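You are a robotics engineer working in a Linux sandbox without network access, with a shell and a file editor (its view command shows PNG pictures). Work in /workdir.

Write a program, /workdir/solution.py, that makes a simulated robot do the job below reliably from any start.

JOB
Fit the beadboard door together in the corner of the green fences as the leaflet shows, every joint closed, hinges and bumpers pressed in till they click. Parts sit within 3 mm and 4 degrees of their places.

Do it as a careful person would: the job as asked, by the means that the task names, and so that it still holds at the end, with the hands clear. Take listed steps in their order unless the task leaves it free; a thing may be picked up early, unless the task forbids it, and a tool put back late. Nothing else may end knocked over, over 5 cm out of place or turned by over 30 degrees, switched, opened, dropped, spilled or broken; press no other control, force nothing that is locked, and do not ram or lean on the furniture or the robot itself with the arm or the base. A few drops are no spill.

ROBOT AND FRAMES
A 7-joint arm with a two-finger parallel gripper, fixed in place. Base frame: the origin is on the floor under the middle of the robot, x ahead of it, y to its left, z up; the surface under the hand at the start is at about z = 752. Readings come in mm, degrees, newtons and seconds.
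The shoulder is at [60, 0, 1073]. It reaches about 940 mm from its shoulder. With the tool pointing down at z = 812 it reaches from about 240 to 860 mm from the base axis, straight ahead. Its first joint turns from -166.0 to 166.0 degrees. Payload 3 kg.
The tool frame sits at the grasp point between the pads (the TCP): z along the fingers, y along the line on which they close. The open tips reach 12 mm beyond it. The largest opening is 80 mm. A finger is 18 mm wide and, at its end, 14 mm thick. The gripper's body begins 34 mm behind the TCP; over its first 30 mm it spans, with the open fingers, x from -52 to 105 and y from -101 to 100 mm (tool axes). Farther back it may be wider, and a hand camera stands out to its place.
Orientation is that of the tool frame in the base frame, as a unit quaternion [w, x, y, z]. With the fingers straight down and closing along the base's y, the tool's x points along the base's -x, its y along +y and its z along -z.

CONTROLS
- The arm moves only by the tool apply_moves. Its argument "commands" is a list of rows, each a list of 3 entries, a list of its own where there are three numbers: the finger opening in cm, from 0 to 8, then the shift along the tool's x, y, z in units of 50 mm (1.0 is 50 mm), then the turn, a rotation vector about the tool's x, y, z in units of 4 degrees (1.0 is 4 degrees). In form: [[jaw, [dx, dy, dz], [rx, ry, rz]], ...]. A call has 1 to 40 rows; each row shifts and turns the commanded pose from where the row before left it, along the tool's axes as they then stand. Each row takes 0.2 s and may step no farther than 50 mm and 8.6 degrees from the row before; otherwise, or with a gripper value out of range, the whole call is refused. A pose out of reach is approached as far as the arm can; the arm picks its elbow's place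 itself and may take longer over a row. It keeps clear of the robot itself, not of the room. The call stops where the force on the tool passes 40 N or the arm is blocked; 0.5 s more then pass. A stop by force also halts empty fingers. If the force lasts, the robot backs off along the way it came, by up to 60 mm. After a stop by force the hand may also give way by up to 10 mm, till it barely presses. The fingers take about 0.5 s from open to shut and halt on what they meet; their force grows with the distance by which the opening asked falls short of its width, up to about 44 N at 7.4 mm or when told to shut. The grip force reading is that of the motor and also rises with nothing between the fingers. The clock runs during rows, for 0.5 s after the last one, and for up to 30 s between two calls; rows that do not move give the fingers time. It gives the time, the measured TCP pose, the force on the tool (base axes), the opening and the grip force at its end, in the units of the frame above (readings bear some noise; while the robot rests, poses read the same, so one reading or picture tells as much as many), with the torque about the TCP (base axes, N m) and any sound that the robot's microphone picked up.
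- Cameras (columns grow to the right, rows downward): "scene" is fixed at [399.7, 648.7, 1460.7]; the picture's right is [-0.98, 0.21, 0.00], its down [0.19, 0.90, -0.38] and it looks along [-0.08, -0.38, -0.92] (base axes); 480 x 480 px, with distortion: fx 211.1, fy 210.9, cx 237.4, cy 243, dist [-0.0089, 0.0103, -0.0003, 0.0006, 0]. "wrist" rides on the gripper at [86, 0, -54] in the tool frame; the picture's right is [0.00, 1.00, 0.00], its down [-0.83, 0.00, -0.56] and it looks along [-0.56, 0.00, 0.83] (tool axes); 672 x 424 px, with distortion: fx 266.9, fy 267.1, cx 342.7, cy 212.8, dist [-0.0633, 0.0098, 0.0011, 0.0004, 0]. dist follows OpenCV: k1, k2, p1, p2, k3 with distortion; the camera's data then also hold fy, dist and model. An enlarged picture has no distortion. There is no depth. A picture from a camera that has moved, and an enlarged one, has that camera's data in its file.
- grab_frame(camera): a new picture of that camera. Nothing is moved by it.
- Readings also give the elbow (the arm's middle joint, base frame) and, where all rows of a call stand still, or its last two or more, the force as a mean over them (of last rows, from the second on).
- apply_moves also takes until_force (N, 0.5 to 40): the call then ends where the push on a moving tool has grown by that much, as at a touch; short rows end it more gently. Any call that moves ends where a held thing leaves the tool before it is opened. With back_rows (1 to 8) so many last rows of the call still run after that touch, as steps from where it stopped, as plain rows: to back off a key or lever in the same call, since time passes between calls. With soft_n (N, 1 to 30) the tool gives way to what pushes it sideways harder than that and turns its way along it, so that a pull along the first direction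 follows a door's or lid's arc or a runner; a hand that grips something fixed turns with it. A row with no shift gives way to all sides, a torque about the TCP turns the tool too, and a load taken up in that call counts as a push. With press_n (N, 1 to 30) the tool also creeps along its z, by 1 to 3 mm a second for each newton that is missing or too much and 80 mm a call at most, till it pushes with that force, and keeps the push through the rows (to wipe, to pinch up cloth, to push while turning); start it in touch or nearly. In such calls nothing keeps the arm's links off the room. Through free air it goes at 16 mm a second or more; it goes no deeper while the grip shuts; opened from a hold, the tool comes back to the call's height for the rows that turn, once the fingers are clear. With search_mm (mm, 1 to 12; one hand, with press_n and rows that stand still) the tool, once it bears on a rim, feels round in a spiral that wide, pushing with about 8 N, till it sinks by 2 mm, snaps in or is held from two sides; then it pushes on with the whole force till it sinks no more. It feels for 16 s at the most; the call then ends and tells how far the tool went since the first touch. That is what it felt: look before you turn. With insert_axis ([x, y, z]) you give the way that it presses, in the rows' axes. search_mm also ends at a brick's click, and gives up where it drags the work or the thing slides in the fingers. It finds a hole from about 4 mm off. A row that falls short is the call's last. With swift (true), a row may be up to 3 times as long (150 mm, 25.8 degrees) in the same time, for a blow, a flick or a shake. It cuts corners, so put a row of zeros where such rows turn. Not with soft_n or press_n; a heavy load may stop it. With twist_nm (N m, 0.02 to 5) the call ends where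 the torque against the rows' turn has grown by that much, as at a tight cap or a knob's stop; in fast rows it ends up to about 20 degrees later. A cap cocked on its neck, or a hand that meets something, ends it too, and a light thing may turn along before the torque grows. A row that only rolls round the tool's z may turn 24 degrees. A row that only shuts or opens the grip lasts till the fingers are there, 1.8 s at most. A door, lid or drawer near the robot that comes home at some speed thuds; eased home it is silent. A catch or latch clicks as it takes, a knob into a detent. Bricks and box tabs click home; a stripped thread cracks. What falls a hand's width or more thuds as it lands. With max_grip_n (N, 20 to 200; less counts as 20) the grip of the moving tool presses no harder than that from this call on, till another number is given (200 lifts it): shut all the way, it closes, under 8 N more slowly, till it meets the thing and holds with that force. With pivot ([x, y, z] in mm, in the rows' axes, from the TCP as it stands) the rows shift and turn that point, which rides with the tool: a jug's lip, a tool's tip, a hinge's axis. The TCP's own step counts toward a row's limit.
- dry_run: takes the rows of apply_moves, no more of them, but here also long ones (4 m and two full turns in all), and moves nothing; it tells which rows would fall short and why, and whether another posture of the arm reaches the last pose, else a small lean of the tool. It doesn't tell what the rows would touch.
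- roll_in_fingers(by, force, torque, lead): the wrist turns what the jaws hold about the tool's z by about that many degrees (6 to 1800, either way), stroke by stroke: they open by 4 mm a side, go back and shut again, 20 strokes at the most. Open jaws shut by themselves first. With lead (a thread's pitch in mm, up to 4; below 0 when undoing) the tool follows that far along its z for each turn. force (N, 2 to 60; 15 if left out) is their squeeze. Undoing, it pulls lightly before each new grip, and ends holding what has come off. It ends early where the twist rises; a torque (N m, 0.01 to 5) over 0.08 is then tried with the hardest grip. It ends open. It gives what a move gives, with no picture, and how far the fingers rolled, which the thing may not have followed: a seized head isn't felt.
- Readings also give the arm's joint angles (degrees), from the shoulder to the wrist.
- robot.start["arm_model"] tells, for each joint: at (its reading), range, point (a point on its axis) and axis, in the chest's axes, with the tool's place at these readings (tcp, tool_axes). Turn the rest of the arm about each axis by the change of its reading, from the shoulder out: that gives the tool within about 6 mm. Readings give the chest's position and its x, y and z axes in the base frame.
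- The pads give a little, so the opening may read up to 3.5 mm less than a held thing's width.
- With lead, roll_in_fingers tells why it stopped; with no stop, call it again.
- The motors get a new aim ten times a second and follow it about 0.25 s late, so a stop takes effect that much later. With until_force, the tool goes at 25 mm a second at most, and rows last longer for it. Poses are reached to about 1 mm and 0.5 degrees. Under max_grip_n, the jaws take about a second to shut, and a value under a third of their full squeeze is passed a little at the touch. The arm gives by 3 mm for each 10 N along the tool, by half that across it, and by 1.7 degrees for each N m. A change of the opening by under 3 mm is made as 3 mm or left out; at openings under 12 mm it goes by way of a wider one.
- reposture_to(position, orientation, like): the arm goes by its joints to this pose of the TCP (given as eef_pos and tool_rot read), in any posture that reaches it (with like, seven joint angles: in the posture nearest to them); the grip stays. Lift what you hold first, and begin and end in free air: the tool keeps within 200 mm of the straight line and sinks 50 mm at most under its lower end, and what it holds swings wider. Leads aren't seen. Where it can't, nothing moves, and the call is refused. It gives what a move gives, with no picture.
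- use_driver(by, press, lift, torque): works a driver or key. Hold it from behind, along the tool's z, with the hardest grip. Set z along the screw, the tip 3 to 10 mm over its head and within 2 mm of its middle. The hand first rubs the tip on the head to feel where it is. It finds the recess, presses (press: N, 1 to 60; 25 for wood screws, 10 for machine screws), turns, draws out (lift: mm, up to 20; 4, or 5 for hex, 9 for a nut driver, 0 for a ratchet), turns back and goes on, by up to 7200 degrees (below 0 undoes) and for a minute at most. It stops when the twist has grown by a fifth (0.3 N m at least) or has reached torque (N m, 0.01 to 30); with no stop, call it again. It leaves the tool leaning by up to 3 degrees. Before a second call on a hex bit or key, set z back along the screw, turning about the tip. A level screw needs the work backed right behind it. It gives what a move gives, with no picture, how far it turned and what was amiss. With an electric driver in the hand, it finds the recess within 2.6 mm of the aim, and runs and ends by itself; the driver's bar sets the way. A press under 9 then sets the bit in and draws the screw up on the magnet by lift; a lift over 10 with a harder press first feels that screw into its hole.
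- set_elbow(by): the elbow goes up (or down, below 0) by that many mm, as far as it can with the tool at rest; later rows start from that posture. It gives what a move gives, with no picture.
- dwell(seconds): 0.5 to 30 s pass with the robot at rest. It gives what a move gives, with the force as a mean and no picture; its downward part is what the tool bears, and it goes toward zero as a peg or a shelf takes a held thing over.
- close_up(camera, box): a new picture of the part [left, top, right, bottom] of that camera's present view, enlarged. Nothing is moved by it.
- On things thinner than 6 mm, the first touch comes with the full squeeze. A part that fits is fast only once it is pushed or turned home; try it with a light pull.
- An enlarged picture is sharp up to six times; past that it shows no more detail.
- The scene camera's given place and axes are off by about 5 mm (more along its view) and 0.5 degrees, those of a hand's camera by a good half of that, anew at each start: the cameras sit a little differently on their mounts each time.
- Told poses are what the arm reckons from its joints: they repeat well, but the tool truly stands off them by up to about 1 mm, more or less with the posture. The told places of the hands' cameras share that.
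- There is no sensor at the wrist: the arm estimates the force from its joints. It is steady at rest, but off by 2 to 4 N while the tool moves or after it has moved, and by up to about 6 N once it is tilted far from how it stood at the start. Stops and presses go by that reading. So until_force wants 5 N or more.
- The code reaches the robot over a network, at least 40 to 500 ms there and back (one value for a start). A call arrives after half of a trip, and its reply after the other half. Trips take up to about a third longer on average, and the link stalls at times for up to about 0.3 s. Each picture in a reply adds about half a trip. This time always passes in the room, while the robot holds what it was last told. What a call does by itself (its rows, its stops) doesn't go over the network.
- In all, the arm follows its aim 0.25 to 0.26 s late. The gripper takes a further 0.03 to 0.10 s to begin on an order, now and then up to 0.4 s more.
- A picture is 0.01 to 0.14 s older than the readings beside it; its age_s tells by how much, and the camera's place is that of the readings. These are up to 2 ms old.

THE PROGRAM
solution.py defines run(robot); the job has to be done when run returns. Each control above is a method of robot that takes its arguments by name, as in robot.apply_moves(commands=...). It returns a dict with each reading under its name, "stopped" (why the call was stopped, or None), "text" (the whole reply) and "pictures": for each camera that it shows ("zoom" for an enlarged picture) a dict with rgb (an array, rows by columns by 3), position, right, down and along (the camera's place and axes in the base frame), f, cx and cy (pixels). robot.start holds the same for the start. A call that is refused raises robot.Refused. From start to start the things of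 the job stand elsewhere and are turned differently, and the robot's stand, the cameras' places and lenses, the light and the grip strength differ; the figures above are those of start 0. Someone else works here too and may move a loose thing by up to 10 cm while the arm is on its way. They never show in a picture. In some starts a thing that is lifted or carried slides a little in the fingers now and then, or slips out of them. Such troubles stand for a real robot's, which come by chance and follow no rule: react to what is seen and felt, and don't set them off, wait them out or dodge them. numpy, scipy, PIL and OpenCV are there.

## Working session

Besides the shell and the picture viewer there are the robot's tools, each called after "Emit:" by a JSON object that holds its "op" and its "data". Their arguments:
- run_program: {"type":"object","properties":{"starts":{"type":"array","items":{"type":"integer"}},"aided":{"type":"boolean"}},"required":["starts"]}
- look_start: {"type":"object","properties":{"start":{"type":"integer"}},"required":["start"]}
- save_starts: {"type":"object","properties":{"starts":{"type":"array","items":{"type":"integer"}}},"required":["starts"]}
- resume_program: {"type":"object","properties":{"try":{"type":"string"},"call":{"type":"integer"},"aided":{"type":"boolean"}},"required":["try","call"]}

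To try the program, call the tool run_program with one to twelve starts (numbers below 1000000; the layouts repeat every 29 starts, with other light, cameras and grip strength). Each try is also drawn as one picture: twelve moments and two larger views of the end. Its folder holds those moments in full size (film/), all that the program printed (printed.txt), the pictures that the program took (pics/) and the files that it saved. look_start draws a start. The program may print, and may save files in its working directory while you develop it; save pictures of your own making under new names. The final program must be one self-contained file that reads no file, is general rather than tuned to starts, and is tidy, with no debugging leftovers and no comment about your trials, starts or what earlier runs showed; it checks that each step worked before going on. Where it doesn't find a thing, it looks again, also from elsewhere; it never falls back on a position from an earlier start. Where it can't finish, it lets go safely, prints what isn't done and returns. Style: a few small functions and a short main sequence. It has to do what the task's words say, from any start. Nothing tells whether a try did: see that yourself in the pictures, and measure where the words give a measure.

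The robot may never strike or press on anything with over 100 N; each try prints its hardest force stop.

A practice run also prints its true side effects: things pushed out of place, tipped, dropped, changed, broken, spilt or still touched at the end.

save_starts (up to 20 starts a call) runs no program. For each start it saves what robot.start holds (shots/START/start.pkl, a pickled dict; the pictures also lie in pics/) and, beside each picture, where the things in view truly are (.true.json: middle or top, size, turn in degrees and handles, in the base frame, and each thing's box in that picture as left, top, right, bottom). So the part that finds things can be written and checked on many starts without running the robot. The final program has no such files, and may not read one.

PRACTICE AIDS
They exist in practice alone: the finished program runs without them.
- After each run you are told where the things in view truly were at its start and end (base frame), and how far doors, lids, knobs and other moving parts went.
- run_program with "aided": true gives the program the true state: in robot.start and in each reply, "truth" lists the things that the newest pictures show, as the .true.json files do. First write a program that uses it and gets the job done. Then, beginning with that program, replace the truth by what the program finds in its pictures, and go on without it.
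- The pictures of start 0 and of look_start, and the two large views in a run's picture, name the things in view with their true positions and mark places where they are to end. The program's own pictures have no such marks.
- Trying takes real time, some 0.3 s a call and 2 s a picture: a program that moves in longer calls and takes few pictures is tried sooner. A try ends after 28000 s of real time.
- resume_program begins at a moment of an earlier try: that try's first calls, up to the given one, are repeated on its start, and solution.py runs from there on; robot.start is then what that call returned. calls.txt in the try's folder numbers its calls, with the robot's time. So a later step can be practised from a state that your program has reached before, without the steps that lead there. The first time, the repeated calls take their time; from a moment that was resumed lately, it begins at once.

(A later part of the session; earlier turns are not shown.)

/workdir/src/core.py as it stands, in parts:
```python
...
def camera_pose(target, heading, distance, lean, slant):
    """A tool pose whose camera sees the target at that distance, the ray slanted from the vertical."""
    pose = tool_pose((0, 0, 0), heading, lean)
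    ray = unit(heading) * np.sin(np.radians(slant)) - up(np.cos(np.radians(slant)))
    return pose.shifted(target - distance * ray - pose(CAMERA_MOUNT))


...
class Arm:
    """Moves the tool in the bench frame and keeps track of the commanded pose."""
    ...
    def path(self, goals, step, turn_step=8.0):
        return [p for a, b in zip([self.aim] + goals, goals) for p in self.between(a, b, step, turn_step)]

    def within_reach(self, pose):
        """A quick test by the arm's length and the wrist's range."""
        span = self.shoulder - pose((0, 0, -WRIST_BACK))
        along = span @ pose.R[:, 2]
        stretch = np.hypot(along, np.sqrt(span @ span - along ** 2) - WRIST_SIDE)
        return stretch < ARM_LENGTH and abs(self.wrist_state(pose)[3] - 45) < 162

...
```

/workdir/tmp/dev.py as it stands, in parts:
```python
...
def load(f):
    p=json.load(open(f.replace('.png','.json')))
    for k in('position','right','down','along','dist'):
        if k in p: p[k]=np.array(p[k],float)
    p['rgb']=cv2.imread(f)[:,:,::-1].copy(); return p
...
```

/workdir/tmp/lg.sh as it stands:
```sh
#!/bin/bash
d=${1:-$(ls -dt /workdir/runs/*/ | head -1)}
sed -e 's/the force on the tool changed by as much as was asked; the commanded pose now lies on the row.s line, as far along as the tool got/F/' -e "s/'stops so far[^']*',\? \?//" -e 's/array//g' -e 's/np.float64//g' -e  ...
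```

```bash
cd /workdir && tmp/lg.sh runs/024_start1 | cut -c1-200; tmp/lg.sh runs/024_start6 | cut -c1-160 | tail -14
```

```text
J [ 8. -41. -5. 154. -4. 67. 5.]
J [ 20. 2. 19. 127. 21. 60. 58.] -> [ 20. 2. 19. 127. 21. 60. 58.] 1.0 [ 0.2 -0.2 0.2] None
J [26. 16. 26. 97. -5. 94. 4.] -> [26. 16. 26. 97. -5. 94. 4.] 1.0 [ 0.3 -0.5 0. ] None
J [ 24. -10. 26. 144. 7. 41. -5.] -> [ 24. -10. 26. 144. 7. 41. -5.] 1.0 [-0.1 -0. -0.2] None
J [ 32. 0. 32. 129. -28. 61. -60.] -> [ 32. 0. 32. 129. -28. 61. -60.] 1.0 [ 0.1 -0.2 0.2] None
J [ 41. -10. 9. 142. 3. 38. -182.] -> [ 41. -10. 9. 142. 3. 38. -182.] 1.0 [ 0.2 -0.2 -0. ] None
J [ 90. -27. -59. 162. -113. 10. -92.] -> [ 59. -14. -17. 152. -155. -4. -34.] 2.0 [1. 0.1 0.5] None
J [ 96. -49. -72. 138. -51. 51. -174.] -> [ 59. -18. -39. 142. -3. 35. -208.] 2.0 [ 0. -0.1 -0.1] None
J [ 68. -8. 9. 135. -14. 36. -142.] -> [ 68. -8. 9. 136. -14. 36. -142.] 1.0 [ 0.2 -0.1 -0.3] None
J [ 64. 8. 4. 154. -27. 9. -135.]
J [ 86. 20. -9. 132. -23. 40. -43.] -> [ 86. 20. -9. 132. -23. 40. -43.] 1.0 [ 0.2 -0.2 -0.1] None
J [ 83. 19. -13. 133. 12. 38. 10.] -> [ 83. 19. -13. 133. 12. 38. 10.] 1.0 [-0.1 0.3 0.1] None
J [ 82. 15. -16. 142. 55. 29. 57.] -> [ 82. 15. -16. 142. 55. 29. 57.] 1.0 [ 0.4 0.1 -0.1] None
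J [ 83. -14. -26. 132. -9. 56. 18.] -> [ 83. -14. -26. 132. -9. 56. 18.] 1.0 [ 0.1 -0.2 0.3] None
J [ 108. 4. -13. 125. 2. 25. -182.] -> [ 108. 4. -13. 125. 2. 25. -182.] 1.0 [-0.2 -0.1 0.2] None
J [ 93. 37. -14. 78. 12. 41. -187.] -> [ 93. 37. -14. 78. 12. 41. -187.] 1.0 [-0.4 0.1 -0. ] None
J [ 88. 15. -22. 112. 11. 28. -187.] -> [ 88. 15. -22. 112. 11. 28. -187.] 1.0 [-0.2 -0.3 -0.7] None
J [ 92. -24. -15. 154. -14. 23. -170.] -> [ 92. -24. -15. 154. -14. 23. -170.] 1.0 [-0.5 0.1 -0.1] None
J [ 80. 8. -33. 122. 9. 26. -186.] -> [ 80. 8. -33. 122. 9. 26. -186.] 1.0 [-0.6 0. -0.4] None
J [ 66. 14. -40. 116. 18. 28. -192.] -> [ 66. 14. -40. 116. 18. 28. -192.] 1.0 [ 0.1 0.3 -0.5] None
J [ 50. -34. -37. 157. -39. 29. -153.] -> [ 31. -30. -16. 159. -17. 24. -168.] 1.4 [ 0.1 -0. 0. ] None
J [ 30. -3. -32. 133. -3. 23. -178.] -> [ 30. -3. -32. 133. -3. 23. -178.] 1.0 [-0.2 -0.2 -0.3] None
J [ 26. 30. -19. 88. 15. 37. -188.] -> [ 26. 30. -19. 88. 15. 37. -188.] 0.9 [ 0.1 -0. 0.1] None
survey n 104 hinge sti 1.00 [ -92. -139.]; closing s 1.00 [ 406. -139.]; rail 0.99 [-176. -178.]; slat 0.98 [-285. -175.]; slat 0.98 [ 493. -193.]; bumper 0.98 [ 347. -124.]; bumper 0.98 [552. -1.]; s
J [ 86. 18. -8. 135. -24. 40. -41.]
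J [ 82. 17. -12. 136. 12. 38. 11.] -> [ 82. 17. -12. 136. 12. 38. 11.] 1.0 [-0. -0.1 0.1] None
J [ 78. 13. -12. 145. 55. 27. 57.] -> [ 78. 13. -12. 145. 55. 27. 57.] 1.0 [ 0.3 -0.5 -0.1] None
J [ 80. -14. -23. 132. -8. 56. 17.] -> [ 80. -14. -23. 132. -8. 56. 17.] 1.0 [0. 0.2 0.1] None
J [ 106. 4. -11. 125. 2. 25. -181.] -> [ 106. 4. -11. 125. 2. 25. -181.] 1.0 [-0. 0.1 0.5] None
J [ 92. 36. -12. 78. 11. 40. -186.] -> [ 92. 36. -12. 78. 11. 40. -186.] 1.0 [-0.4 -0.2 0.4] None
J [ 86. 15. -20. 112. 10. 28. -186.] -> [ 86. 15. -20. 112. 10. 28. -186.] 1.1 [-0.1 -0.2 0.2] None
J [ 90. -24. -14. 155. -13. 23. -171.] -> [ 90. -24. -14. 155. -13. 23. -171.] 1.0 [-0.2 0.4 0.1] None
J [ 78. 8. -31. 122. 9. 26. -186.] -> [ 78. 8. -31. 122. 9. 26. -186.] 1.0 [-0.2 -0.2 0.3] None
J [ 64. 14. -39. 116. 17. 28. -192.] -> [ 64. 14. -39. 116. 17. 28. -192.] 1.1 [-0.2 0.2 0.2] None
J [ 49. -34. -35. 157. -37. 29. -154.] -> [ 24. -29. -8. 159. -8. 24. -174.] 1.6 [ 0.2 0. -0.1] None
J [ 19. -2. -21. 133. -2. 23. -178.] -> [ 19. -2. -21. 133. -2. 23. -178.] 1.0 [-0.1 0.3 0.3] None
J [ 20. 30. -11. 89. 8. 36. -184.] -> [ 20. 30. -11. 89. 8. 36. -184.] 1.0 [-1. -0.1 0.2] None
survey n 101 hinge sti 1.00 [-127. -101.]; closing s 1.00 [370. 49.]; bumper 1.00 [587. -61.]; rail 0.99 [22. 85.]; slat 0.99 [ 522. -209.]; bumper 0.97 [548. -
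```

```bash
cd /workdir && cat > tmp/fk.py <<'E'
import pickle,numpy as np
from scipy.spatial.transform import Rotation as Ro
from scipy import optimize
M=pickle.load(open('/workdir/shots/0/start.pkl','rb'))['arm_model']
def fk(q):
    R=np.eye(3);p=np.zeros(3)
    for k in range(7):
        a=np.array(M['axis'][k]);c=np.array(M['point'][k]);r=Ro.from_rotvec(a*np.radians(q[k]-M['at'][k])).as_matrix()
        p=p+R@(c-r@c);R=R@r
    return R@M['tcp']+p,R@np.array(M['tool_axes']).T
def ik0(p,R,q0):
    def f(q):
        a,b=fk(q);return np.r_[a-p,300*Ro.from_matrix(b@R.T).as_rotvec(),q[2]]
    return optimize.least_squares(f,q0).x
if __name__=='__main__':
  for q in ([96,-49,-72,138,-51,51,-174],[66,14,-40,116,18,28,-192],[50,-34,-37,157,-39,29,-153],[32,0,32,129,-28,61,-60],[26,16,26,97,-5,94,4],[148,-44,-124,86,-49,47,-155],[48.4,31.8,-32.2,131,38.9,26.5,-26.2]):
    q=np.array(q,float);p,R=fk(q);s=q.copy();s[0]=np.degrees(np.arctan2(p[1],p[0]-60));s[2]=0;s[4]=0
    if abs(q[2])>90:s[1]*=-1
    r=ik0(p,R,s);print(r.round(),[ (fk(q+t*(r-q))[0]-p).round() for t in (.5,)])
E
python3 tmp/fk.py
```

```text
[  19.  -14.    0.  141.   17.   37. -222.] [array([-14., -13.,  94.])]
[  27.   11.   -0.  117.    0.   27. -180.] [array([ -0.,  -1., -10.])]
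[  17.  -29.    0.  159.    1.   23. -181.] [array([-1.,  2., 11.])]
[ 64.  -0.   0. 129. -28.  61. -60.] [array([0., 0., 0.])]
[49. 15.  0. 97.  0. 94. -0.] [array([-0., -0., -3.])]
[  10.   30.    0.   89.   -0.   36. -180.] [array([-112.,  -11.,  420.])]
[ 12.  26.  -0. 133.  -0.  20.   1.] [array([ -7.,  -5., -13.])]
```

```bash
cd /workdir && cat > tmp/t9.py <<'E'
import sys; sys.path.insert(0,'/workdir/tmp')
from fk import *
exec(open('/workdir/src/core.py').read())
class R: start=dict(tool_rot=[0,0,1,0],eef_pos=[400,0,1000])
arm=Arm(R)
for d,z in ((400,740),(260,760)):
  for h,l,s in [(0,26,0),(45,26,0),(90,26,0),(135,26,0),(180,26,0),(180,34,-20),(90,0,30),(0,0,30)]:
    o=[]
    for r in (330,420,500,600,700,800,900):
        P=camera_pose(np.array([60+r,0,z]),h,d,l,s)
        if not arm.within_reach(P): o.append('       -        '); continue
        q=ik0(P.p-[0,0,1073],P.R,np.array([0,0,0,120,0,60,-h*1.]))
        o.append('%4d%4d%4d%4d'%(q[1],q[3],q[5],q[6]))
    print(d,'%3d %2d %3d'%(h,l,s),'|'.join(o))
E
python3 tmp/t9.py
```

```text
400   0 26   0  -10 130  86   0|   4 113  88   0|  18  93  93   0|  42  55 107   0|       -        |       -        |       -        
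400  45 26   0  -16 137  81 -27|  -1 120  82 -29|  12 103  86 -31|  31  74  95 -35|       -        |       -        |       -        
400  90 26   0  -31 152  71 -57| -15 139  67 -60|  -2 125  67 -62|  13 104  70 -66|  32  76  77 -71|       -        |       -        
400 135 26   0  -56 171  56-102| -34 159  45-102| -19 146  41-103|  -2 128  41-105|  13 108  45-109|  31  81  52-115|       -        
400 180 26   0  -75 182  47-180| -44 170  28-180| -26 157  22-180|  -8 140  21-180|   7 120  25-180|  24  96  33-180|  46  60  47-180
400 180 34 -20  177 199-231-179|-110 197  59-180| -57 184  18-180| -27 168   5-180|  -8 151   3-180|   6 132   7-180|  21 110  14-180
400  90  0  30  -33 156  56-109| -16 142  53-105|  -3 128  54-102|  12 107  59-100|  30  80  68 -99|       -        |       -        
400   0  0  30  -68 174  74   0| -43 163  59   0| -25 151  54   0|  -7 133  54   0|   8 113  57   0|  26  87  66   0|       -        
260   0 26   0    0 139  67   0|  12 120  72   0|  25 101  78   0|  44  69  91   0|       -        |       -        |       -        
260  45 26   0   -5 145  63 -23|   8 128  66 -25|  19 110  71 -28|  36  83  81 -31|       -        |       -        |       -        
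260  90 26   0  -18 160  51 -47|  -3 145  50 -50|   7 130  52 -54|  21 110  57 -59|  38  83  65 -66|       -        |       -        
260 135 26   0  -37 179  31 -85| -17 163  26 -82|  -4 150  26 -84|   9 132  28 -91|  23 111  33 -99|  39  86  41-108|       -        
260 180 26   0  -50 193  10-180| -21 176  -1-180|  -7 162  -1-180|   6 144   2-180|  19 124  10-180|  33 100  19-180|  52  66  34-180
260 180 34 -20  -22 206 -40-180| -23 192 -23-179|  -8 178 -24-179|   3 161 -18-179|  14 143 -11-179|  26 122  -3-180|  39  98   7-180
260  90  0  30  -23 166  36 -97|  -7 151  36 -95|   4 136  39 -95|  18 115  46 -94|  34  89  55 -93|       -        |       -        
260   0  0  30  -34 174  39   0| -15 159  36   0|  -2 144  37   0|  12 125  42   0|  27 101  50   0|  46  69  64   0|       -        
```

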